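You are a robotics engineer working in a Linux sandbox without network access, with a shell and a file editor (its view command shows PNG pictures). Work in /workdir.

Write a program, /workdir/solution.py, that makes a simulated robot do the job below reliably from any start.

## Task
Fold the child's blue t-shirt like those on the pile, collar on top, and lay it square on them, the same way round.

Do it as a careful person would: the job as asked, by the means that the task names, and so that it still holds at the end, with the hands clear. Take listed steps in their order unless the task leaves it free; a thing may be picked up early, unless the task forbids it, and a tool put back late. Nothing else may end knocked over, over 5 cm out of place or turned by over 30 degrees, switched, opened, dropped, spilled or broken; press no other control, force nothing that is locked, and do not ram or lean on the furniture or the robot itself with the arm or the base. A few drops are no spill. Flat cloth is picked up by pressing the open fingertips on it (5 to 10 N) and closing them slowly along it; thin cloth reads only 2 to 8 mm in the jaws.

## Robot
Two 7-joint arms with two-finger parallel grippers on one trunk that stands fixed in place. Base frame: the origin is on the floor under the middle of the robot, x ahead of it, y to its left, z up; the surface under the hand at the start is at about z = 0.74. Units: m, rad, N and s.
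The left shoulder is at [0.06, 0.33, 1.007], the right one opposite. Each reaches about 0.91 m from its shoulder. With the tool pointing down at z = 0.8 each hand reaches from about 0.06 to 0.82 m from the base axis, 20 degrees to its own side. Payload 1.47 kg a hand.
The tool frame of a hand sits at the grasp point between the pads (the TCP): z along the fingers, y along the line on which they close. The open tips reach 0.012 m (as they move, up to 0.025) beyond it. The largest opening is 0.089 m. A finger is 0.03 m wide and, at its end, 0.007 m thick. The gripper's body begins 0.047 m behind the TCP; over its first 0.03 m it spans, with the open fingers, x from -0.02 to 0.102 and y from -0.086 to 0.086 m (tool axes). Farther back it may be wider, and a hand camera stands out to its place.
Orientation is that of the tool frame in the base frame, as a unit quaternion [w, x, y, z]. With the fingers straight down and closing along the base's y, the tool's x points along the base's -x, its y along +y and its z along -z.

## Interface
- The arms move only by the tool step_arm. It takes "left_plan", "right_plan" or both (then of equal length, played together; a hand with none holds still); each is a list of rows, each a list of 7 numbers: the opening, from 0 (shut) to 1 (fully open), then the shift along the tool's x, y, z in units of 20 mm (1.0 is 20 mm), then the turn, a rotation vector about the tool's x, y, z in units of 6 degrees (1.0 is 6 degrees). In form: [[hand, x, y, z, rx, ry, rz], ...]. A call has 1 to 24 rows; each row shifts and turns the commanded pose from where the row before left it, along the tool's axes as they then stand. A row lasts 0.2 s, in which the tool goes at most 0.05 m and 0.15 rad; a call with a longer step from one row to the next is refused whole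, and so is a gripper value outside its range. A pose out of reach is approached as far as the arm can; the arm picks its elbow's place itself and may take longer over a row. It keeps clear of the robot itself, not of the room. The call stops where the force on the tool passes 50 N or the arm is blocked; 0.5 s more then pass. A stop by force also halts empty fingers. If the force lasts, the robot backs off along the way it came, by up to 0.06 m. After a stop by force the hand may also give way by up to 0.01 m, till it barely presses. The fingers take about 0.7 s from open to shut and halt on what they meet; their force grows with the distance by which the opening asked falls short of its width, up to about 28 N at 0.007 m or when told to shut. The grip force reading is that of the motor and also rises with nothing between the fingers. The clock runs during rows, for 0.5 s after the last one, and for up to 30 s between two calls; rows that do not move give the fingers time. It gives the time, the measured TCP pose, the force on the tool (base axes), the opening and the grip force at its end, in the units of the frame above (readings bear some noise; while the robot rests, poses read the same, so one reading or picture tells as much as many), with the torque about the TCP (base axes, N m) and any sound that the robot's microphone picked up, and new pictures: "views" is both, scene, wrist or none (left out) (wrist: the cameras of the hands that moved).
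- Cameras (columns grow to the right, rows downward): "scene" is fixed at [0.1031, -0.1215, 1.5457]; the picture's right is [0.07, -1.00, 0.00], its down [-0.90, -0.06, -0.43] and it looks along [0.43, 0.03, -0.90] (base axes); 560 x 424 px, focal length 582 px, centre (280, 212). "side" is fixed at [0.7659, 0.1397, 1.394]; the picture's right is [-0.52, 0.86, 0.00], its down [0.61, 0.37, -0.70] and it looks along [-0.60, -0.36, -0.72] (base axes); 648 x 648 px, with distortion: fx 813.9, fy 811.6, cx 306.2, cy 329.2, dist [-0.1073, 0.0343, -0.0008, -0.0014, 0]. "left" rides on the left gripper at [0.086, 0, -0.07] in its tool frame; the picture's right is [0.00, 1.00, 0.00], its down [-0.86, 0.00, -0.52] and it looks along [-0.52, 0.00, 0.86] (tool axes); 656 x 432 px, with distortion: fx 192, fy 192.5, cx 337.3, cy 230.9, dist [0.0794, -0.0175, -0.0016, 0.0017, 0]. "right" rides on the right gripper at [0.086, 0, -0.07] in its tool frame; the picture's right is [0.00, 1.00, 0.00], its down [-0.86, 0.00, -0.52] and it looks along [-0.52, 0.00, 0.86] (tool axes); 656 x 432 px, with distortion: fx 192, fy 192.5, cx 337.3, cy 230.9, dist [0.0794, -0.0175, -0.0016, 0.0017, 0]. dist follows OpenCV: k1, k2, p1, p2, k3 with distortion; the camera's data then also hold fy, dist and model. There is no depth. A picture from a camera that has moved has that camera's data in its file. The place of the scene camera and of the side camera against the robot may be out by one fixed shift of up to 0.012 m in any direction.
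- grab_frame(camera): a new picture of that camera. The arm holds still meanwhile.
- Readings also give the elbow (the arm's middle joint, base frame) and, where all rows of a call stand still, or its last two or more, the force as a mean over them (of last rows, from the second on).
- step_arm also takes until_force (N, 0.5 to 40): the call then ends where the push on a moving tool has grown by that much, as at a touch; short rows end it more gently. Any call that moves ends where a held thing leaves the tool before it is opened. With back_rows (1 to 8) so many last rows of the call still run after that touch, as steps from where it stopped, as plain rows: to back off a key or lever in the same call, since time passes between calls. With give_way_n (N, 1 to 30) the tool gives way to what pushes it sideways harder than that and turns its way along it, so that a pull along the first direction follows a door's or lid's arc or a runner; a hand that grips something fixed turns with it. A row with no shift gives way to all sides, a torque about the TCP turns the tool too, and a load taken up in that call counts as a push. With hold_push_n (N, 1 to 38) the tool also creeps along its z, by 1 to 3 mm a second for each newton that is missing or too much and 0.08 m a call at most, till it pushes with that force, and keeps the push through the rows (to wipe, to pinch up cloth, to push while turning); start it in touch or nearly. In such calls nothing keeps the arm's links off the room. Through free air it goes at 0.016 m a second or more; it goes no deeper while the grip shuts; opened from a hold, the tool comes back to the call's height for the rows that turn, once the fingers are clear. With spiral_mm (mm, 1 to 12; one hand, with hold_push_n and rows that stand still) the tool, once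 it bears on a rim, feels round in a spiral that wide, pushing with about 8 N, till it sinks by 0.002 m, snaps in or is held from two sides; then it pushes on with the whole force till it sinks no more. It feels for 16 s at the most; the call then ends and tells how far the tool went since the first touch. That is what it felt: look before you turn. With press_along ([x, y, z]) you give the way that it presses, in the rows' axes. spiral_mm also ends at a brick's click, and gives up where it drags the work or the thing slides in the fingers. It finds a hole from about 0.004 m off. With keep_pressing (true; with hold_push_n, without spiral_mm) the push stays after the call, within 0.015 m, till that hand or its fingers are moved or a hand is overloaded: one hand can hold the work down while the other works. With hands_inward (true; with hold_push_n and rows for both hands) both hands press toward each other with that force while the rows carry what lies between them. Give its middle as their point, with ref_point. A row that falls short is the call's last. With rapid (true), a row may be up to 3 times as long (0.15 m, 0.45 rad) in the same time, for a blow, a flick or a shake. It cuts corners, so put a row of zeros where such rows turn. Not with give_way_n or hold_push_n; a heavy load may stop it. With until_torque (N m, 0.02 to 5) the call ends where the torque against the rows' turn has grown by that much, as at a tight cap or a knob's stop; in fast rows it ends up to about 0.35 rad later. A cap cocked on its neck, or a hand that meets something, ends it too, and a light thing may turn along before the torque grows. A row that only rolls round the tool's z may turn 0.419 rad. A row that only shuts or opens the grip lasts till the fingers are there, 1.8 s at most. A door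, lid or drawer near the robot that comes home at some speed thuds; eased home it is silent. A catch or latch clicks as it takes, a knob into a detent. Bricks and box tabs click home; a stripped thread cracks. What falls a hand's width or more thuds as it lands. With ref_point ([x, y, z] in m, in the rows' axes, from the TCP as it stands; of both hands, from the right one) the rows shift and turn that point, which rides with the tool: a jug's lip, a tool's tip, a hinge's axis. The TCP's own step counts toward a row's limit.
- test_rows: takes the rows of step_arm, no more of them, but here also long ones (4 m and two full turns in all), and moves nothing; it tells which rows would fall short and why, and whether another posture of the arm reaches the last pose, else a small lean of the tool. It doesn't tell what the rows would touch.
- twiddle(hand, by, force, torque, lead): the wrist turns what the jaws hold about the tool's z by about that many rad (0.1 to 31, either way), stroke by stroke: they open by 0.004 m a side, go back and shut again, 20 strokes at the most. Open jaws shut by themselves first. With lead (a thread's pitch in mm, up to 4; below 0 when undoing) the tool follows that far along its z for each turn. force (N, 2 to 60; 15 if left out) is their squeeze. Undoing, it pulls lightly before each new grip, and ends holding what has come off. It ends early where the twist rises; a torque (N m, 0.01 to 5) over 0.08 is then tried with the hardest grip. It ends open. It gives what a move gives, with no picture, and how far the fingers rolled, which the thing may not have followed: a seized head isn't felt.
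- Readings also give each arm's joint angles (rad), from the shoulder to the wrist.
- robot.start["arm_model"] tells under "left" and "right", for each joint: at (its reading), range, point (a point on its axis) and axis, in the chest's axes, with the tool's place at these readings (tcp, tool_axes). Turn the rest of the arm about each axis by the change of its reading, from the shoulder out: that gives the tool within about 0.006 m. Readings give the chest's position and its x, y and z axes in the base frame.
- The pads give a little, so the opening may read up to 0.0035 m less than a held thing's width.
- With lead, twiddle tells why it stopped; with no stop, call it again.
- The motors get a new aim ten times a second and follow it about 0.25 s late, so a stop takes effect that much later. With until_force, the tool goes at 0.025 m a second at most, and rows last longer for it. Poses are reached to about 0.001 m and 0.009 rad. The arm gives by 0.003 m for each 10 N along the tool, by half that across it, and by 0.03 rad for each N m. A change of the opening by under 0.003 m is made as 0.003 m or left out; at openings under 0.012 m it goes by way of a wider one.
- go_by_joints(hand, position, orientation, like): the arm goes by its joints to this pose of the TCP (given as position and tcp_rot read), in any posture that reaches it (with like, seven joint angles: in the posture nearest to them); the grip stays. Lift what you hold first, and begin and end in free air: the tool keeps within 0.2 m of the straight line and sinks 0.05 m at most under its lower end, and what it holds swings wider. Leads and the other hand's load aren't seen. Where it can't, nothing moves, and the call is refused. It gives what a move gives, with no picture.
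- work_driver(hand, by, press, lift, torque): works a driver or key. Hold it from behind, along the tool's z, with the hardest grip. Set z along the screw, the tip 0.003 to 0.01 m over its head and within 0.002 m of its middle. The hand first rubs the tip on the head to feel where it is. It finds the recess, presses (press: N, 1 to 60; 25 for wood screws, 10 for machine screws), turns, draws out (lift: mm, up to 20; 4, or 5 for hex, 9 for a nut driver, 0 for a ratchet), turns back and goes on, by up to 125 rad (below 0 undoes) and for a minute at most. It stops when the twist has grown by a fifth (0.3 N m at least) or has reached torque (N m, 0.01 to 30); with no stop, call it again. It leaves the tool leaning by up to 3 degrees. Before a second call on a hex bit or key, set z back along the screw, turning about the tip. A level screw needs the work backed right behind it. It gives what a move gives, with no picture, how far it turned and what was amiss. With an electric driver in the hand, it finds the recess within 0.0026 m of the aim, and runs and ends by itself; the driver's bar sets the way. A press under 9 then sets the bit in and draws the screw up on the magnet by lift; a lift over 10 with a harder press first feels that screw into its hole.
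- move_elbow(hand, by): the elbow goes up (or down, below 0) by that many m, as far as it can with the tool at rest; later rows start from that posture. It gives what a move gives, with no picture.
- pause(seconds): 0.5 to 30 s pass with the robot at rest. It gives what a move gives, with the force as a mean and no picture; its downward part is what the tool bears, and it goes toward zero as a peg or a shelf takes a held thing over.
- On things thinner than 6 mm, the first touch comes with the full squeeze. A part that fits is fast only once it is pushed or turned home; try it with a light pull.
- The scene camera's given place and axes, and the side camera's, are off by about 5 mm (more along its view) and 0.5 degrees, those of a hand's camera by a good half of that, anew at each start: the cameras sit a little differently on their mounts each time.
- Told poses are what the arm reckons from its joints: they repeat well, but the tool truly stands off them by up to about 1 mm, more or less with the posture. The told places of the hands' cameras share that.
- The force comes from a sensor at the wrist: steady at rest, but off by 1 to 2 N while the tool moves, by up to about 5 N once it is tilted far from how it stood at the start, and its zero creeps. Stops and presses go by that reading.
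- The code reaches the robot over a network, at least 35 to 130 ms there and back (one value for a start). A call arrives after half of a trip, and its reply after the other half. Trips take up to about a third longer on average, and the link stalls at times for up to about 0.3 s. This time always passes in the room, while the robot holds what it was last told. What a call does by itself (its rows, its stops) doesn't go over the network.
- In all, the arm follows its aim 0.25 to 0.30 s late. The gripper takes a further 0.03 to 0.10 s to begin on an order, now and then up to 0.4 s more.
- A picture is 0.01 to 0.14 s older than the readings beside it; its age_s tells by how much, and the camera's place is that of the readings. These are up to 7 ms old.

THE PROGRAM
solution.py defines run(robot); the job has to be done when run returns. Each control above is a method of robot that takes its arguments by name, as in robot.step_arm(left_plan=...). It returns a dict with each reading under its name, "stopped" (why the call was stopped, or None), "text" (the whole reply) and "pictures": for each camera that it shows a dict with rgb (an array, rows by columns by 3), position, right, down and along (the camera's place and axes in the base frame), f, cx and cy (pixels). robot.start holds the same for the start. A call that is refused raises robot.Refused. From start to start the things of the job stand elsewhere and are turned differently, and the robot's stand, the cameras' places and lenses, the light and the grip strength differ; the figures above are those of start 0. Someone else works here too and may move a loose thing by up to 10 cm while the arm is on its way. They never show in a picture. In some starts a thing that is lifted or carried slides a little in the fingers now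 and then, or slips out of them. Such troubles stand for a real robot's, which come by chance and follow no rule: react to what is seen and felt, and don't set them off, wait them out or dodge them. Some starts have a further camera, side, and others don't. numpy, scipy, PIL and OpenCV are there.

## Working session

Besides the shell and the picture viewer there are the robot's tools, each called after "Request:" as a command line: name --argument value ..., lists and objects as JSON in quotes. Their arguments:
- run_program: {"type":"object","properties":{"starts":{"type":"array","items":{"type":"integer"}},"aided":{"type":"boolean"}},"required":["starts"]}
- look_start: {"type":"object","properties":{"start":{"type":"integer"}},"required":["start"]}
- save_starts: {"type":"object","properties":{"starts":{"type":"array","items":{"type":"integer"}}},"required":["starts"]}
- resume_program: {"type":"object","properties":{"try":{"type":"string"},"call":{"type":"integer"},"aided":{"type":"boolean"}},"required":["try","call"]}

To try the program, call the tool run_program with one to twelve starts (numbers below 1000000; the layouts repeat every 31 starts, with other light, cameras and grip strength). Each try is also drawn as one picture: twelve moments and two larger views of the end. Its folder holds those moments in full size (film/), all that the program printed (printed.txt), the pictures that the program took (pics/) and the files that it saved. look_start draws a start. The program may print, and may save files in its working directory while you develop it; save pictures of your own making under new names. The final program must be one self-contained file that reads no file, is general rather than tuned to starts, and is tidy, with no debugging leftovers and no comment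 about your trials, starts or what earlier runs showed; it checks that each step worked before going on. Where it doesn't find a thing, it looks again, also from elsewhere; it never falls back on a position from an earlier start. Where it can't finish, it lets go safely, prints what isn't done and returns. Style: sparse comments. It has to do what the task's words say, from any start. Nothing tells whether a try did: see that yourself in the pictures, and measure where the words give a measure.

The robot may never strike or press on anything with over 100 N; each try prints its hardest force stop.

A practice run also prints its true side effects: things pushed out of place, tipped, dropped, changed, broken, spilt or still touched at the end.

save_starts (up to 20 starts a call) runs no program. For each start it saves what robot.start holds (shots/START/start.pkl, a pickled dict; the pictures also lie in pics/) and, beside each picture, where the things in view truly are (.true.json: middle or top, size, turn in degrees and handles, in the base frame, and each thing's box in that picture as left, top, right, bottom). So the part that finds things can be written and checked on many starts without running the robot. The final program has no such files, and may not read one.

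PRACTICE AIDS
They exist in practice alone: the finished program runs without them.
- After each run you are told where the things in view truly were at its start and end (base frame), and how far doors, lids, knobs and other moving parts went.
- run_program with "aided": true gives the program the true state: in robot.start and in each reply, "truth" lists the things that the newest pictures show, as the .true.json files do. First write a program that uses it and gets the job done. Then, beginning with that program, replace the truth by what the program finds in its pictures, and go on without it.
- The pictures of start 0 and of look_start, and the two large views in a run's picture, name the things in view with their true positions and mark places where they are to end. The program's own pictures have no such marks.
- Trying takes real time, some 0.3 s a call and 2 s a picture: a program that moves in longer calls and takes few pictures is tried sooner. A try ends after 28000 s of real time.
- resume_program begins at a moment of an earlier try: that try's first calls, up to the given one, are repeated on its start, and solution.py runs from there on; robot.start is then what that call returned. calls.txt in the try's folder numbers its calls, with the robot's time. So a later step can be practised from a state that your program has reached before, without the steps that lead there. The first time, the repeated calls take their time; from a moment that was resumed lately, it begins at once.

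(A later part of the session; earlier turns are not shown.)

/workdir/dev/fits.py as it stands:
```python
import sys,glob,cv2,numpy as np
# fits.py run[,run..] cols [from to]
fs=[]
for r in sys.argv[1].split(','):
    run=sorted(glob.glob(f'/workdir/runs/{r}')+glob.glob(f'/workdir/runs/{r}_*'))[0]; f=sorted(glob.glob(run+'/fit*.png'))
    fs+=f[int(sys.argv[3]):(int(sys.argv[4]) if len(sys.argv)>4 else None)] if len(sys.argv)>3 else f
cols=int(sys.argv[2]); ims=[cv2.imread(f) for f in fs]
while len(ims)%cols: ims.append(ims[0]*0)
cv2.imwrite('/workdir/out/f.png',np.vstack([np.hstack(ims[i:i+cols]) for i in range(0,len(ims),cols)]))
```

Request:
run_program --starts '[100,101,102,103,104,105,106,107,108,109,110,111]'

```text
start 100: the program ran to its end; ended at 159 s after 98 calls; force stops 0; side effects: none; picture: runs/052_start100/film.png
truly, at the start (base frame, m): small blue t-shirt middle [0.478, 0.073, 0.742], its own corners (two of the hem, then the upper outer ends) [[0.223, -0.054, 0.742], [0.276, 0.274, 0.742], [0.632, 0.304, 0.743], [0.551, -0.194, 0.743]], the middle of its top edge [0.678, 0.041, 0.742], 100% lying open; folded blue t-shirt middle [0.376, -0.437, 0.771], turned -110.0 degrees; folded blue t-shirt middle [0.385, -0.434, 0.75], turned -113.0 degrees
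truly, at the end (base frame, m): small blue t-shirt middle [0.375, -0.431, 0.795], its own corners (two of the hem, then the upper outer ends) [[0.466, -0.43, 0.793], [0.447, -0.491, 0.791], [0.412, -0.436, 0.789], [0.387, -0.402, 0.794]], the middle of its top edge [0.476, -0.457, 0.783], 29% lying open; folded blue t-shirt middle [0.376, -0.437, 0.771], turned -110.0 degrees; folded blue t-shirt middle [0.385, -0.434, 0.75], turned -113.0 degrees; wash basket middle [0.62, 0.56, 0.782], turned -90.0 degrees

start 101: the program ran to its end; ended at 166 s after 106 calls; force stops 0; side effects: none; picture: runs/052_start101/film.png
truly, at the start (base frame, m): small blue t-shirt middle [0.49, 0.008, 0.742], its own corners (two of the hem, then the upper outer ends) [[0.265, -0.167, 0.742], [0.252, 0.165, 0.742], [0.595, 0.265, 0.743], [0.615, -0.239, 0.743]], the middle of its top edge [0.693, 0.017, 0.742], 100% lying open; folded blue t-shirt middle [0.37, -0.38, 0.771], turned -87.0 degrees; folded blue t-shirt middle [0.381, -0.375, 0.75], turned -90.0 degrees
truly, at the end (base frame, m): small blue t-shirt middle [0.371, -0.376, 0.793], its own corners (two of the hem, then the upper outer ends) [[0.457, -0.325, 0.791], [0.461, -0.397, 0.791], [0.395, -0.34, 0.789], [0.408, -0.419, 0.797]], the middle of its top edge [0.484, -0.364, 0.781], 28% lying open; folded blue t-shirt middle [0.37, -0.38, 0.771], turned -87.0 degrees; folded blue t-shirt middle [0.381, -0.375, 0.75], turned -90.0 degrees; wash basket middle [0.62, 0.56, 0.782], turned -90.0 degrees

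start 102: the program ran to its end; ended at 160 s after 105 calls; force stops 0; side effects: none; picture: runs/052_start102/film.png
truly, at the start (base frame, m): small blue t-shirt middle [0.487, 0.095, 0.742], its own corners (two of the hem, then the upper outer ends) [[0.277, -0.098, 0.742], [0.237, 0.233, 0.742], [0.571, 0.359, 0.743], [0.631, -0.142, 0.743]], the middle of its top edge [0.688, 0.119, 0.742], 100% lying open; folded blue t-shirt middle [0.457, -0.383, 0.771], turned -94.0 degrees; folded blue t-shirt middle [0.467, -0.384, 0.75], turned -97.0 degrees
truly, at the end (base frame, m): small blue t-shirt middle [0.466, -0.379, 0.795], its own corners (two of the hem, then the upper outer ends) [[0.558, -0.347, 0.792], [0.557, -0.418, 0.792], [0.512, -0.38, 0.786], [0.502, -0.346, 0.789]], the middle of its top edge [0.574, -0.388, 0.784], 26% lying open; folded blue t-shirt middle [0.457, -0.383, 0.771], turned -94.0 degrees; folded blue t-shirt middle [0.467, -0.384, 0.75], turned -97.0 degrees

start 103: the program ran to its end; ended at 163 s after 97 calls; force stops 0; side effects: none; picture: runs/052_start103/film.png
truly, at the start (base frame, m): small blue t-shirt middle [0.489, 0.054, 0.742], its own corners (two of the hem, then the upper outer ends) [[0.234, -0.074, 0.742], [0.286, 0.255, 0.742], [0.642, 0.286, 0.743], [0.563, -0.213, 0.743]], the middle of its top edge [0.689, 0.023, 0.742], 100% lying open; folded blue t-shirt middle [0.454, -0.426, 0.771], turned -115.0 degrees; folded blue t-shirt middle [0.463, -0.422, 0.75], turned -118.0 degrees; wash basket middle [0.62, 0.56, 0.782], turned -90.0 degrees
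truly, at the end (base frame, m): small blue t-shirt middle [0.446, -0.422, 0.794], its own corners (two of the hem, then the upper outer ends) [[0.548, -0.423, 0.791], [0.511, -0.495, 0.791], [0.481, -0.409, 0.787], [0.447, -0.477, 0.795]], the middle of its top edge [0.551, -0.464, 0.783], 28% lying open; folded blue t-shirt middle [0.454, -0.426, 0.771], turned -115.0 degrees; folded blue t-shirt middle [0.463, -0.422, 0.75], turned -118.0 degrees; wash basket middle [0.62, 0.56, 0.782], turned -90.0 degrees

start 104: the program ran to its end; ended at 170 s after 107 calls; force stops 0; side effects: none; picture: runs/052_start104/film.png
truly, at the start (base frame, m): small blue t-shirt middle [0.481, 0.039, 0.742], its own corners (two of the hem, then the upper outer ends) [[0.278, -0.161, 0.742], [0.227, 0.168, 0.742], [0.556, 0.306, 0.743], [0.633, -0.193, 0.743]], the middle of its top edge [0.681, 0.07, 0.742], 100% lying open; folded blue t-shirt middle [0.387, -0.364, 0.771], turned -80.0 degrees; folded blue t-shirt middle [0.398, -0.353, 0.75], turned -83.0 degrees
truly, at the end (base frame, m): small blue t-shirt middle [0.391, -0.363, 0.794], its own corners (two of the hem, then the upper outer ends) [[0.475, -0.303, 0.791], [0.49, -0.379, 0.791], [0.463, -0.41, 0.79], [0.423, -0.318, 0.789]], the middle of its top edge [0.5, -0.338, 0.784], 27% lying open; folded blue t-shirt middle [0.387, -0.364, 0.771], turned -80.0 degrees; folded blue t-shirt middle [0.398, -0.353, 0.75], turned -83.0 degrees; wash basket middle [0.62, 0.56, 0.782], turned -90.0 degrees

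start 105: the program ran to its end; ended at 175 s after 107 calls; force stops 0; side effects: none; picture: runs/052_start105/film.png
truly, at the start (base frame, m): small blue t-shirt middle [0.475, 0.057, 0.742], its own corners (two of the hem, then the upper outer ends) [[0.242, -0.108, 0.742], [0.245, 0.225, 0.742], [0.592, 0.309, 0.743], [0.588, -0.196, 0.743]], the middle of its top edge [0.678, 0.056, 0.742], 100% lying open; folded blue t-shirt middle [0.458, -0.428, 0.771], turned -75.0 degrees; wash basket middle [0.62, 0.56, 0.782], turned -90.0 degrees; folded blue t-shirt middle [0.468, -0.415, 0.75], turned -77.0 degrees
truly, at the end (base frame, m): small blue t-shirt middle [0.46, -0.429, 0.794], its own corners (two of the hem, then the upper outer ends) [[0.538, -0.362, 0.791], [0.557, -0.435, 0.792], [0.514, -0.463, 0.79], [0.49, -0.41, 0.786]], the middle of its top edge [0.567, -0.398, 0.782], 27% lying open; folded blue t-shirt middle [0.458, -0.428, 0.771], turned -75.0 degrees; folded blue t-shirt middle [0.468, -0.415, 0.75], turned -77.0 degrees

start 106: the program ran to its end; ended at 191 s after 116 calls; force stops 0; side effects: none; picture: runs/052_start106/film.png
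truly, at the start (base frame, m): small blue t-shirt middle [0.531, 0.145, 0.742], its own corners (two of the hem, then the upper outer ends) [[0.275, 0.02, 0.742], [0.331, 0.348, 0.742], [0.687, 0.374, 0.743], [0.601, -0.123, 0.743]], the middle of its top edge [0.731, 0.11, 0.742], 100% lying open; folded blue t-shirt middle [0.522, -0.288, 0.771], turned -107.0 degrees; folded blue t-shirt middle [0.532, -0.286, 0.75], turned -109.0 degrees
truly, at the end (base frame, m): small blue t-shirt middle [0.524, -0.289, 0.794], its own corners (two of the hem, then the upper outer ends) [[0.614, -0.288, 0.795], [0.595, -0.342, 0.79], [0.573, -0.265, 0.799], [0.533, -0.34, 0.795]], the middle of its top edge [0.633, -0.317, 0.783], 27% lying open; folded blue t-shirt middle [0.522, -0.288, 0.771], turned -107.0 degrees; folded blue t-shirt middle [0.532, -0.286, 0.75], turned -109.0 degrees

start 107: the program ran to its end; ended at 178 s after 108 calls; force stops 0; side effects: none; picture: runs/052_start107/film.png
truly, at the start (base frame, m): small blue t-shirt middle [0.495, 0.053, 0.742], its own corners (two of the hem, then the upper outer ends) [[0.289, -0.144, 0.742], [0.243, 0.186, 0.742], [0.574, 0.319, 0.743], [0.644, -0.181, 0.743]], the middle of its top edge [0.696, 0.081, 0.742], 100% lying open; folded blue t-shirt middle [0.412, -0.443, 0.771], turned -98.0 degrees; folded blue t-shirt middle [0.422, -0.447, 0.75], turned -101.0 degrees
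truly, at the end (base frame, m): small blue t-shirt middle [0.407, -0.437, 0.794], its own corners (two of the hem, then the upper outer ends) [[0.503, -0.401, 0.791], [0.493, -0.48, 0.792], [0.452, -0.468, 0.787], [0.414, -0.454, 0.805]], the middle of its top edge [0.516, -0.447, 0.784], 27% lying open; folded blue t-shirt middle [0.412, -0.443, 0.771], turned -98.0 degrees; folded blue t-shirt middle [0.422, -0.447, 0.75], turned -101.0 degrees; wash basket middle [0.62, 0.56, 0.782], turned -90.0 degrees

start 108: the program ran to its end; ended at 175 s after 107 calls; force stops 0; side effects: none; picture: runs/052_start108/film.png
truly, at the start (base frame, m): small blue t-shirt middle [0.503, 0.084, 0.742], its own corners (two of the hem, then the upper outer ends) [[0.285, -0.099, 0.742], [0.259, 0.233, 0.742], [0.598, 0.345, 0.743], [0.637, -0.158, 0.743]], the middle of its top edge [0.705, 0.1, 0.742], 100% lying open; folded blue t-shirt middle [0.454, -0.351, 0.771], turned -100.0 degrees; folded blue t-shirt middle [0.464, -0.354, 0.75], turned -102.0 degrees
truly, at the end (base frame, m): small blue t-shirt middle [0.447, -0.345, 0.795], its own corners (two of the hem, then the upper outer ends) [[0.54, -0.32, 0.793], [0.524, -0.399, 0.791], [0.494, -0.338, 0.789], [0.459, -0.376, 0.803]], the middle of its top edge [0.562, -0.365, 0.783], 28% lying open; folded blue t-shirt middle [0.454, -0.351, 0.771], turned -100.0 degrees; folded blue t-shirt middle [0.464, -0.354, 0.75], turned -102.0 degrees

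start 109: the program ran to its end; ended at 169 s after 107 calls; force stops 0; side effects: none; picture: runs/052_start109/film.png
truly, at the start (base frame, m): small blue t-shirt middle [0.481, 0.073, 0.742], its own corners (two of the hem, then the upper outer ends) [[0.234, -0.07, 0.742], [0.267, 0.261, 0.742], [0.62, 0.312, 0.743], [0.57, -0.19, 0.743]], the middle of its top edge [0.683, 0.053, 0.742], 100% lying open; folded blue t-shirt middle [0.449, -0.4, 0.771], turned -81.0 degrees; folded blue t-shirt middle [0.461, -0.389, 0.75], turned -84.0 degrees
truly, at the end (base frame, m): small blue t-shirt middle [0.449, -0.401, 0.793], its own corners (two of the hem, then the upper outer ends) [[0.53, -0.348, 0.796], [0.546, -0.425, 0.791], [0.487, -0.363, 0.786], [0.481, -0.441, 0.795]], the middle of its top edge [0.562, -0.381, 0.782], 27% lying open; folded blue t-shirt middle [0.449, -0.4, 0.771], turned -81.0 degrees; folded blue t-shirt middle [0.461, -0.389, 0.75], turned -84.0 degrees; wash basket middle [0.62, 0.56, 0.782], turned -90.0 degrees

start 110: the program ran to its end; ended at 167 s after 106 calls; force stops 0; side effects: none; picture: runs/052_start110/film.png
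truly, at the start (base frame, m): small blue t-shirt middle [0.491, 0.096, 0.742], its own corners (two of the hem, then the upper outer ends) [[0.286, -0.102, 0.742], [0.238, 0.227, 0.742], [0.568, 0.362, 0.743], [0.641, -0.137, 0.743]], the middle of its top edge [0.692, 0.125, 0.742], 100% lying open; folded blue t-shirt middle [0.414, -0.394, 0.771], turned -89.0 degrees
truly, at the end (base frame, m): small blue t-shirt middle [0.412, -0.394, 0.793], its own corners (two of the hem, then the upper outer ends) [[0.494, -0.342, 0.791], [0.497, -0.411, 0.796], [0.473, -0.392, 0.788], [0.456, -0.428, 0.796]], the middle of its top edge [0.525, -0.384, 0.783], 28% lying open; folded blue t-shirt middle [0.414, -0.394, 0.771], turned -89.0 degrees; folded blue t-shirt middle [0.424, -0.39, 0.75], turned -91.0 degrees

start 111: the program ran to its end; ended at 167 s after 109 calls; force stops 0; side effects: none; picture: runs/052_start111/film.png
truly, at the start (base frame, m): small blue t-shirt middle [0.484, 0.046, 0.742], its own corners (two of the hem, then the upper outer ends) [[0.288, -0.161, 0.742], [0.225, 0.166, 0.742], [0.549, 0.316, 0.743], [0.645, -0.18, 0.743]], the middle of its top edge [0.683, 0.085, 0.742], 100% lying open; folded blue t-shirt middle [0.341, -0.43, 0.771], turned -87.0 degrees; folded blue t-shirt middle [0.352, -0.425, 0.75], turned -90.0 degrees
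truly, at the end (base frame, m): small blue t-shirt middle [0.34, -0.421, 0.793], its own corners (two of the hem, then the upper outer ends) [[0.42, -0.362, 0.791], [0.439, -0.444, 0.791], [0.364, -0.369, 0.791], [0.375, -0.461, 0.796]], the middle of its top edge [0.449, -0.405, 0.783], 27% lying open; folded blue t-shirt middle [0.341, -0.43, 0.771], turned -87.0 degrees; folded blue t-shirt middle [0.352, -0.425, 0.75], turned -90.0 degrees; wash basket middle [0.62, 0.56, 0.782], turned -90.0 degrees
```

```bash
cd /workdir && ls runs/052_start100 | head -70 | tr '\n' ' '; for d in runs/052_*; do echo $d $(grep -h -E 'steer|overhang|!!' $d/log.txt | cut -c8-| tr -s ' ') $(grep ' call ' $d/log.txt | tail -3 | sed -E 's/.* w 0.0([0-9]+).*/\1/' | tr '\n' '>'); cat $d/printed.txt; done; cd dev && python g3.py 052
```

```text
calls.txt film film.png fit001.png fit002.png fit003.png fit004.png fit005.png fit006.png fit007.png fit008.png fit009.png fit010.png fit011.png fit012.png fit013.png fit014.png fit015.png fit016.png fit017.png fit018.png fit019.png fit020.png fit021.png fit022.png fit023.png fit024.png fit025.png fit026.png fit027.png h001.pkl h002.pkl h003.pkl h004.pkl h005.pkl h006.pkl h007.pkl h008.pkl h009.pkl h010.pkl h011.pkl h012.pkl h013.pkl h014.pkl h015.pkl h016.pkl h017.pkl h018.pkl h019.pkl h020.pkl h021.pkl h022.pkl h023.pkl h024.pkl h025.pkl h026.pkl h027.pkl h028.pkl h029.pkl h030.pkl h031.pkl h032.pkl h033.pkl h034.pkl h035.pkl log.txt pics printed.txt solution.py runs/052_start100 steer 4.4 pic 34 before 7 true neck [] overhang 0.005 0.023 072>068>068>
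runs/052_start101 steer 8.5 pic 38 before -2 true neck [] overhang 0.010 0.011 088>071>071>
runs/052_start102 steer 5.5 pic 38 before -4 true neck [] overhang 0.013 0.007 081>069>069>
runs/052_start103 steer -4.0 pic 34 before 3 true neck [] overhang 0.004 0.009 077>077>072>
runs/052_start104 steer -2.6 pic 38 before 4 true neck [] overhang 0.013 0.009 084>072>072>
runs/052_start105 steer 0.6 pic 38 before 5 true neck [] overhang 0.011 0.009 088>077>072>
runs/052_start106 steer 0.5 pic 42 before 10 true neck [] overhang 0.014 0.007 088>047>047>
runs/052_start107 steer 11.2 pic 38 before -4 true neck [] overhang 0.002 0.014 077>064>064>
runs/052_start108 steer 4.7 pic 38 before -0 true neck [] overhang 0.006 0.015 087>071>071>
runs/052_start109 steer -1.3 pic 38 before 2 true neck [] overhang 0.008 0.006 084>077>077>
runs/052_start110 steer 11.0 pic 38 before -1 true neck [] overhang 0.009 0.011 084>076>072>
runs/052_start111 steer 9.0 pic 38 before -4 true neck [] overhang 0.017 0.021 067>067>067>
```

View /workdir/out/m.png

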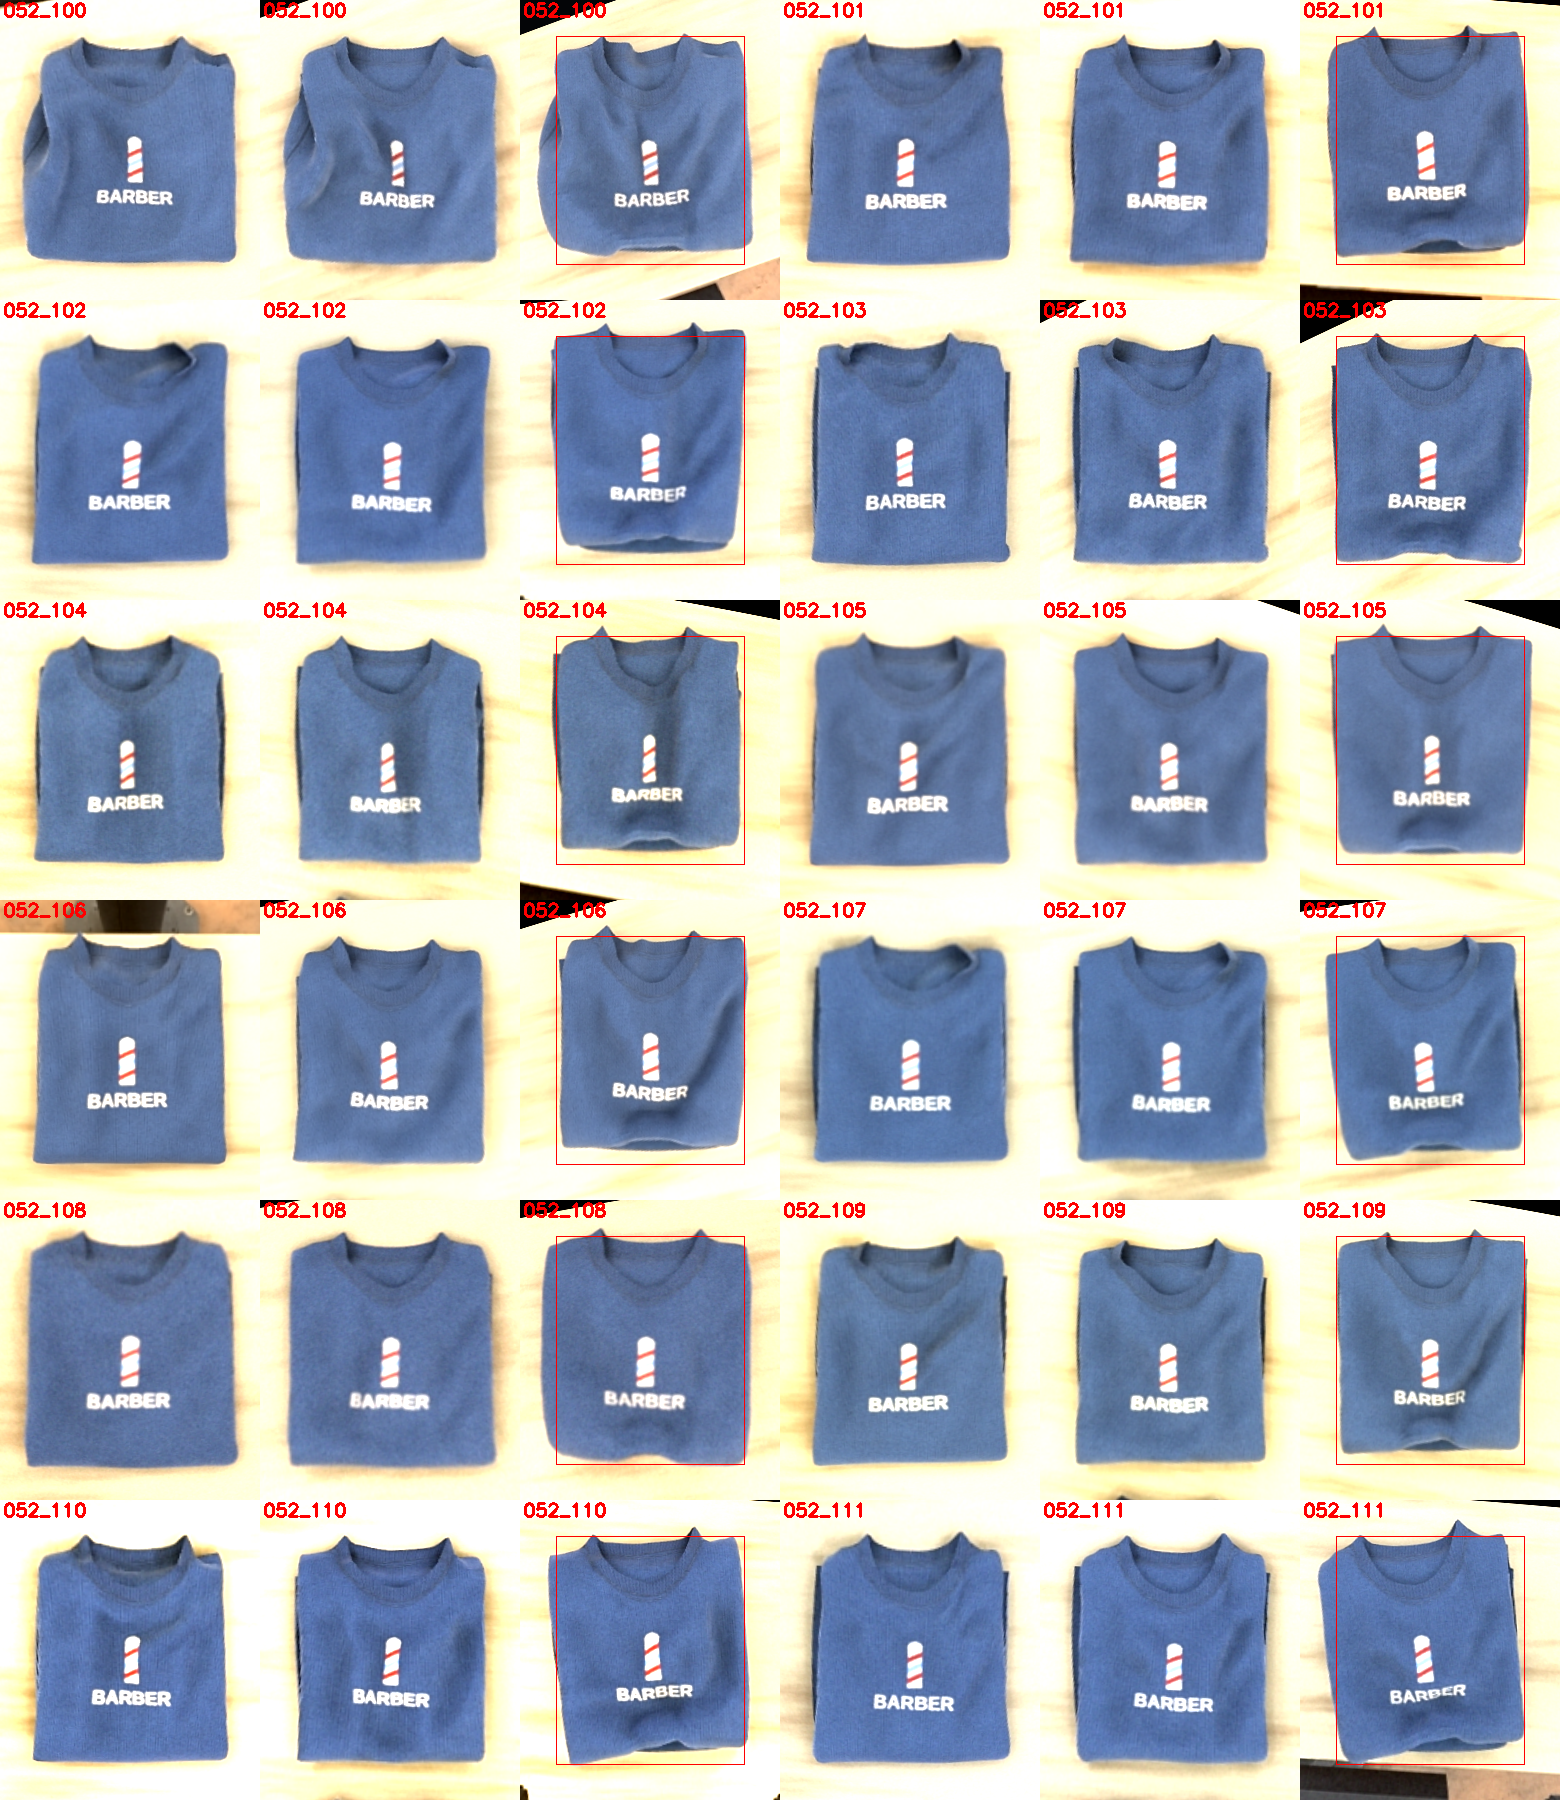

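```bash
cd /workdir && grep -v -E 'elbows|inplace' runs/052_start100/log.txt | sed -n 5,62p | cut -c1-190; grep -v -E 'elbows|inplace' runs/052_start108/log.txt | sed -n 5,62p | cut -c1-190; cd dev; python fits.py 052_start100,052_start108 6 1 19
```

```text
  17.3    fit 4 pics [6, 7] (0.254 0.113) -9.0 size 0.437 0.519 h 0.742 mis [0.052, 0.0, 0.0] 
  17.3   shirt (0.254 0.113) -9.0 size 0.437 0.519 h 0.742
  17.3 > fold_side right
  24.1    fit 5 pics [8] (0.249 0.110) -9.0 size 0.437 0.519 h 0.742 mis [0.027, 0.0, 0.0] 
  24.1    fit 6 pics [9] (0.256 0.107) -9.0 size 0.437 0.519 h 0.742 mis [0.049, 0.001, 0.0] 
  27.1       call 18 l tip [0.243, -0.044, 0.742] F [-0.5, 0.3, 1.5] w 0.0364 j3 0.8 r tip [0.552, -0.183, 0.742] F [0.0, 0.0, 0.7] w 0.0392 j3 0.2 
  28.5       call 19 l tip [0.243, -0.045, 0.741] F [-2.1, -0.3, 6.2] w 0.0367 j3 0.8 r tip [0.552, -0.183, 0.742] F [-2.4, -0.7, 6.1] w 0.0396 j3 0.2 
  28.5    fit 7 pics [10] (0.249 0.110) -9.0 size 0.437 0.519 h 0.742 mis [0.059, 0.001, 0.001] 
  28.5    fit 8 pics [11] (0.256 0.107) -9.0 size 0.437 0.519 h 0.742 mis [0.044, 0.0, 0.0] 
  31.5       call 22 l tip [0.246, -0.03, 0.741] F [-0.9, -1.6, 5.8] w 0.0029 j3 0.8 r tip [0.553, -0.164, 0.741] F [-0.2, -1.9, 6.2] w 0.0023 j3 0.2 
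  32.5       call 23 l tip [0.247, -0.023, 0.764] F [0.3, -0.1, -0.3] w 0.0029 j3 0.9 r tip [0.554, -0.151, 0.793] F [0.2, -0.2, -0.5] w 0.0029 j3 0.2 
  35.2       call 24 l tip [0.26, 0.06, 0.751] F [0.1, 0.2, 0.3] w 0.0029 j3 0.9 r tip [0.591, 0.073, 0.752] F [0.0, 0.0, -0.3] w 0.0029 j3 0.1 
  42.5    fit 9 pics [12, 13] (0.252 0.110) -8.4 size 0.437 0.184 h 0.742 mis [0.23, 0.187, 0.185] NO MATCH
  42.5    fit 10 pics [12, 13] (0.252 0.111) -8.8 size 0.437 0.351 h 0.742 mis [0.052, 0.0, 0.0] 
  42.5   shirt (0.252 0.111) -8.8 size 0.437 0.351 h 0.742
  42.5 > fold_side left
  48.7    fit 11 pics [14] (0.259 0.109) -8.8 size 0.437 0.351 h 0.742 mis [0.049, 0.0, 0.0] 
  48.7    fit 12 pics [15] (0.249 0.113) -8.8 size 0.437 0.351 h 0.742 mis [0.057, 0.0, 0.0] 
  52.3       call 34 l tip [0.629, 0.295, 0.741] F [-0.9, 0.3, 4.0] w 0.0392 j3 0.2 r tip [0.291, 0.263, 0.742] F [0.8, -0.8, 3.5] w 0.0360 j3 0.6 
  53.7       call 35 l tip [0.629, 0.295, 0.74] F [-2.1, 1.6, 6.6] w 0.0396 j3 0.2 r tip [0.291, 0.263, 0.741] F [-0.2, 0.0, 5.3] w 0.0360 j3 0.6 
  53.7    fit 13 pics [16] (0.259 0.109) -8.8 size 0.437 0.351 h 0.742 mis [0.146, 0.007, 0.0] 
  53.7    fit 14 pics [17] (0.249 0.113) -8.8 size 0.437 0.351 h 0.742 mis [0.039, 0.0, 0.0] 
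  56.8       call 38 l tip [0.624, 0.278, 0.741] F [0.3, 1.7, 5.4] w 0.0023 j3 0.2 r tip [0.289, 0.248, 0.742] F [0.2, 1.3, 5.5] w 0.0029 j3 0.6 
  58.6       call 39 l tip [0.621, 0.263, 0.793] F [-0.1, 0.1, 0.0] w 0.0023 j3 0.2 r tip [0.288, 0.241, 0.763] F [0.2, 0.0, -0.2] w 0.0029 j3 0.6 
  61.1       call 40 l tip [0.588, 0.039, 0.752] F [-0.2, 0.0, 0.6] w 0.0023 j3 0.2 r tip [0.274, 0.156, 0.752] F [0.0, -0.1, 0.1] w 0.0029 j3 0.7 
  67.3    fit 15 pics [18, 19] (0.252 0.126) -10.1 size 0.437 0.184 h 0.742 mis [0.152, 0.035, 0.005] 
  67.3   shirt (0.252 0.126) -10.1 size 0.437 0.184 h 0.742
  67.3 > fold_across
  74.7    fit 16 pics [20] (0.250 0.124) -10.1 size 0.437 0.184 h 0.742 mis [0.07, 0.0, 0.0] 
  74.7    fit 17 pics [21] (0.260 0.117) -10.1 size 0.437 0.184 h 0.742 mis [0.053, 0.0, 0.0] 
  77.8       call 51 l tip [0.667, 0.118, 0.742] F [-0.5, 0.5, 4.0] w 0.0464 j3 0.3 r tip [0.652, -0.022, 0.742] F [0.1, -0.2, 2.9] w 0.0464 j3 0.3 
  79.2       call 52 l tip [0.666, 0.118, 0.742] F [0.3, 0.2, 5.4] w 0.0464 j3 0.3 r tip [0.653, -0.022, 0.742] F [0.3, -1.4, 5.5] w 0.0468 j3 0.3 
  79.2    fit 18 pics [22] (0.250 0.124) -10.1 size 0.437 0.184 h 0.742 mis [0.117, 0.009, 0.0] 
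  79.2    fit 19 pics [23] (0.260 0.117) -10.1 size 0.437 0.184 h 0.742 mis [0.078, 0.001, 0.0] 
  82.2       call 55 l tip [0.647, 0.121, 0.744] F [1.6, -1.6, 5.2] w 0.0059 j3 0.4 r tip [0.633, -0.017, 0.744] F [1.5, 0.1, 5.7] w 0.0036 j3 0.3 
  83.9       call 56 l tip [0.692, 0.116, 0.754] F [-0.5, -2.1, 0.3] w 0.0049 j3 0.3 r tip [0.677, -0.029, 0.753] F [0.0, 2.4, -0.5] w 0.0036 j3 0.3 
  86.5       call 57 l tip [0.508, 0.149, 0.945] F [-0.5, -1.5, -0.4] w 0.0049 j3 0.4 r tip [0.481, 0.007, 0.954] F [0.4, 1.7, -1.0] w 0.0036 j3 0.4 
  86.5    fit 20 pics [24, 25] (0.298 0.105) -7.5 size 0.437 0.196 h 0.742 mis [0.076, 0.0, 0.0] 
  89.9       call 60 l tip [0.32, 0.174, 0.757] F [-0.4, -1.7, 2.7] w 0.0049 j3 0.6 r tip [0.289, 0.033, 0.758] F [1.3, 1.6, 1.7] w 0.0036 j3 -0.2 
 103.0    fit 21 pics [26] (0.375 -0.433) -19.2 size 0.220 0.181 h 0.765 mis [0.099, 0.009, 0.0] 
 103.0   pile (0.375 -0.433) -19.2 size 0.220 0.181 h 0.765
 107.5    fit 22 pics [27] (0.370 0.091) 170.6 size 0.219 0.209 h 0.755 mis [0.104, 0.037, 0.015] 
 107.5   packet (0.370 0.091) 170.6 size 0.219 0.209 h 0.755
 107.5 > set_behind_pile
 107.5 > slide
 118.0       call 72 r tip [0.396, 0.088, 0.74] F [-0.1, -0.9, 1.3] w 0.0887 j3 -0.8 
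 119.3       call 73 r tip [0.397, 0.088, 0.737] F [-0.8, -1.2, 4.7] w 0.0893 j3 -0.8 
 124.7       call 74 r tip [0.574, -0.176, 0.735] F [-1.2, 1.4, 6.2] w 0.0896 j3 -1.1 
 129.1       call 75 r tip [0.611, -0.514, 0.735] F [0.6, 0.3, 7.2] w 0.0900 j3 -1.0 
 130.2       call 76 r tip [0.609, -0.512, 0.823] F [0.2, 0.0, -0.5] w 0.0884 j3 -1.1 stopped in row 3 (right hand): the held thing left the tool; the commanded pose is now the measured one
 134.3    fit 23 pics [29] (0.375 -0.432) -19.2 size 0.220 0.181 h 0.765 mis [0.083, 0.008, 0.0] 
 134.3   pile (0.375 -0.432) -19.2 size 0.220 0.181 h 0.765
 137.1    fit 24 pics [30] (0.639 -0.513) -19.6 size 0.220 0.208 h 0.755 mis [0.116, 0.032, 0.013] 
 137.1   packet (0.639 -0.513) -19.6 size 0.220 0.208 h 0.755
 137.1 > set_behind_pile
 141.6    fit 25 pics [31] (0.640 -0.516) -19.6 size 0.220 0.208 h 0.755 mis [0.127, 0.023, 0.0] 
 141.6 > draw_onto_pile
 144.7       call 86 r tip [0.553, -0.487, 0.743] F [-4.5, 0.0, 11.0] w 0.0511 j3 -2.5 
  17.2    fit 4 pics [6, 7] (0.278 0.069) 4.3 size 0.443 0.511 h 0.742 mis [0.072, 0.0, 0.0] 
  17.2   shirt (0.278 0.069) 4.3 size 0.443 0.511 h 0.742
  17.2 > fold_side right
  23.2    fit 5 pics [8] (0.276 0.063) 4.3 size 0.443 0.511 h 0.742 mis [0.029, 0.0, 0.0] 
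  23.2    fit 6 pics [9] (0.275 0.061) 4.3 size 0.443 0.511 h 0.742 mis [0.055, 0.001, 0.0] 
  26.5       call 18 l tip [0.306, -0.086, 0.742] F [-0.5, 0.1, 0.9] w 0.0363 j3 0.6 r tip [0.636, -0.149, 0.742] F [-0.6, -0.2, 2.6] w 0.0391 j3 0.2 
  28.0       call 19 l tip [0.306, -0.089, 0.741] F [-0.5, -0.2, 6.0] w 0.0369 j3 0.6 r tip [0.636, -0.15, 0.741] F [-2.4, -1.5, 6.0] w 0.0391 j3 0.2 
  28.0    fit 7 pics [10] (0.276 0.063) 4.3 size 0.443 0.511 h 0.742 mis [0.046, 0.0, 0.0] 
  28.0    fit 8 pics [11] (0.275 0.061) 4.3 size 0.443 0.511 h 0.742 mis [0.156, 0.006, 0.0] 
  31.1       call 22 l tip [0.305, -0.073, 0.742] F [-0.5, -1.4, 6.7] w 0.0047 j3 0.6 r tip [0.632, -0.132, 0.741] F [0.5, -1.7, 5.7] w 0.0028 j3 0.2 
  32.4       call 23 l tip [0.304, -0.066, 0.761] F [0.0, 0.3, 0.0] w 0.0047 j3 0.6 r tip [0.63, -0.118, 0.793] F [-0.1, 0.1, -0.2] w 0.0028 j3 0.2 
  35.2       call 24 l tip [0.298, 0.009, 0.751] F [-0.1, 0.3, 0.9] w 0.0047 j3 0.6 r tip [0.613, 0.104, 0.751] F [-0.1, 0.1, 0.2] w 0.0028 j3 0.1 
  42.9    fit 9 pics [12, 13] (0.276 0.072) 3.3 size 0.443 0.181 h 0.742 mis [0.216, 0.184, 0.183] NO MATCH
  42.9    fit 10 pics [12, 13] (0.276 0.070) 3.7 size 0.443 0.346 h 0.742 mis [0.058, 0.001, 0.0] 
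  42.9   shirt (0.276 0.070) 3.7 size 0.443 0.346 h 0.742
  42.9 > fold_side left
  49.4    fit 11 pics [14] (0.277 0.075) 3.7 size 0.443 0.346 h 0.742 mis [0.046, 0.0, 0.0] 
  49.4    fit 12 pics [15] (0.268 0.075) 3.7 size 0.443 0.346 h 0.742 mis [0.026, 0.0, 0.0] 
  52.7       call 34 l tip [0.604, 0.334, 0.742] F [0.0, 0.7, 2.8] w 0.0387 j3 0.0 r tip [0.275, 0.227, 0.742] F [-1.1, -0.4, 3.2] w 0.0360 j3 0.6 
  54.2       call 35 l tip [0.604, 0.334, 0.742] F [-0.9, 0.9, 5.2] w 0.0387 j3 0.0 r tip [0.275, 0.228, 0.741] F [-1.0, 0.4, 5.2] w 0.0363 j3 0.6 
  54.2    fit 13 pics [16] (0.277 0.075) 3.7 size 0.443 0.346 h 0.742 mis [0.039, 0.0, 0.001] 
  54.2    fit 14 pics [17] (0.268 0.075) 3.7 size 0.443 0.346 h 0.742 mis [0.062, 0.005, 0.0] 
  57.3       call 38 l tip [0.603, 0.316, 0.741] F [0.3, 2.0, 5.7] w 0.0037 j3 0.0 r tip [0.277, 0.213, 0.742] F [0.0, 1.7, 5.5] w 0.0028 j3 0.6 
  58.5       call 39 l tip [0.603, 0.302, 0.793] F [0.1, 0.1, -0.2] w 0.0037 j3 0.0 r tip [0.276, 0.205, 0.762] F [0.2, -0.1, -0.3] w 0.0028 j3 0.6 
  61.2       call 40 l tip [0.619, 0.08, 0.752] F [-0.2, 0.2, 0.1] w 0.0037 j3 0.0 r tip [0.283, 0.123, 0.753] F [0.3, 0.0, 0.1] w 0.0028 j3 0.7 
  67.4    fit 15 pics [18, 19] (0.274 0.077) 2.9 size 0.443 0.181 h 0.742 mis [0.098, 0.002, 0.0] 
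  67.4   shirt (0.274 0.077) 2.9 size 0.443 0.181 h 0.742
  67.4 > fold_across
  69.4 > slide
  77.1       call 50 l tip [0.595, 0.094, 0.732] F [-1.6, 1.5, 6.9] w 0.0893 j3 0.4 r tip [0.355, 0.082, 0.729] F [-0.2, -1.8, 6.2] w 0.0893 j3 0.7 
  78.7       call 51 l tip [0.548, -0.0, 0.731] F [-0.9, 2.2, 6.3] w 0.0899 j3 0.4 r tip [0.308, 0.002, 0.729] F [1.8, 1.8, 6.8] w 0.0896 j3 0.8 
  80.1       call 52 l tip [0.546, 0.001, 0.821] F [-0.1, 0.2, -0.1] w 0.0887 j3 0.4 r tip [0.307, -0.0, 0.82] F [0.2, 0.0, 0.0] w 0.0887 j3 1.1 stopped in row 3 (left hand): the held thing 
  86.2    fit 16 pics [22, 23] (0.227 -0.000) 0.3 size 0.443 0.181 h 0.742 mis [0.098, 0.0, 0.0] 
  86.2   shirt (0.227 -0.000) 0.3 size 0.443 0.181 h 0.742
  92.7    fit 17 pics [24] (0.223 0.004) 0.3 size 0.443 0.181 h 0.742 mis [0.038, 0.0, 0.0] 
  92.7    fit 18 pics [25] (0.229 -0.008) 0.3 size 0.443 0.181 h 0.742 mis [0.062, 0.005, 0.0] 
  97.0       call 62 l tip [0.639, 0.074, 0.741] F [-0.5, 0.8, 4.5] w 0.0465 j3 0.3 r tip [0.646, -0.073, 0.742] F [-0.2, -0.4, 4.4] w 0.0459 j3 0.2 
  97.0    fit 19 pics [26] (0.223 0.004) 0.3 size 0.443 0.181 h 0.742 mis [0.05, 0.0, 0.0] 
  97.0    fit 20 pics [27] (0.229 -0.008) 0.3 size 0.443 0.181 h 0.742 mis [0.133, 0.009, 0.0] 
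 100.2       call 65 l tip [0.618, 0.073, 0.744] F [1.5, 0.1, 5.2] w 0.0065 j3 0.3 r tip [0.626, -0.073, 0.744] F [1.6, 0.1, 5.4] w 0.0068 j3 0.2 
 101.7       call 66 l tip [0.689, 0.078, 0.754] F [-0.3, -1.0, 0.0] w 0.0056 j3 0.3 r tip [0.697, -0.076, 0.754] F [-0.2, 1.2, -0.1] w 0.0056 j3 0.2 
 104.5       call 67 l tip [0.5, 0.076, 0.945] F [-0.1, -0.6, -0.2] w 0.0056 j3 0.4 r tip [0.501, -0.076, 0.952] F [0.0, 0.7, -0.3] w 0.0037 j3 0.2 
 104.5    fit 21 pics [28, 29] (0.293 0.007) -1.6 size 0.443 0.202 h 0.742 mis [0.064, 0.0, 0.0] 
 107.8       call 70 l tip [0.303, 0.082, 0.755] F [-0.3, -0.6, 1.1] w 0.0059 j3 0.8 r tip [0.29, -0.068, 0.758] F [0.9, 0.1, 3.4] w 0.0037 j3 0.5 
 119.2    fit 22 pics [30] (0.457 -0.347) -9.4 size 0.218 0.180 h 0.777 mis [0.077, 0.008, 0.0] 
 119.2   pile (0.457 -0.347) -9.4 size 0.218 0.180 h 0.777
 122.5    fit 23 pics [31] (0.372 0.007) 177.5 size 0.230 0.205 h 0.755 mis [0.077, 0.004, 0.0] 
 122.5   packet (0.372 0.007) 177.5 size 0.230 0.205 h 0.755
 122.5 > set_behind_pile
 122.5 > slide
 133.1       call 82 r tip [0.399, 0.005, 0.739] F [0.0, 0.1, 1.0] w 0.0887 j3 -0.7 
 134.6       call 83 r tip [0.399, 0.006, 0.735] F [-1.0, -1.1, 5.6] w 0.0893 j3 -0.7 
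 140.0       call 84 r tip [0.617, -0.088, 0.734] F [-1.8, 0.5, 6.2] w 0.0899 j3 -1.0 
 144.3       call 85 r tip [0.705, -0.389, 0.734] F [1.2, 0.5, 7.0] w 0.0905 j3 -0.9 
 145.5       call 86 r tip [0.703, -0.388, 0.82] F [-0.1, -0.1, -0.4] w 0.0887 j3 -0.9 stopped in row 3 (right hand): the held thing left the tool; the commanded pose is now the measured one
 149.8    fit 24 pics [33] (0.457 -0.347) -9.3 size 0.218 0.180 h 0.777 mis [0.098, 0.011, 0.0] 
 149.8   pile (0.457 -0.347) -9.3 size 0.218 0.180 h 0.777
 152.9    fit 25 pics [34] (0.740 -0.387) -10.0 size 0.228 0.202 h 0.755 mis [0.063, 0.0, 0.0] 
```

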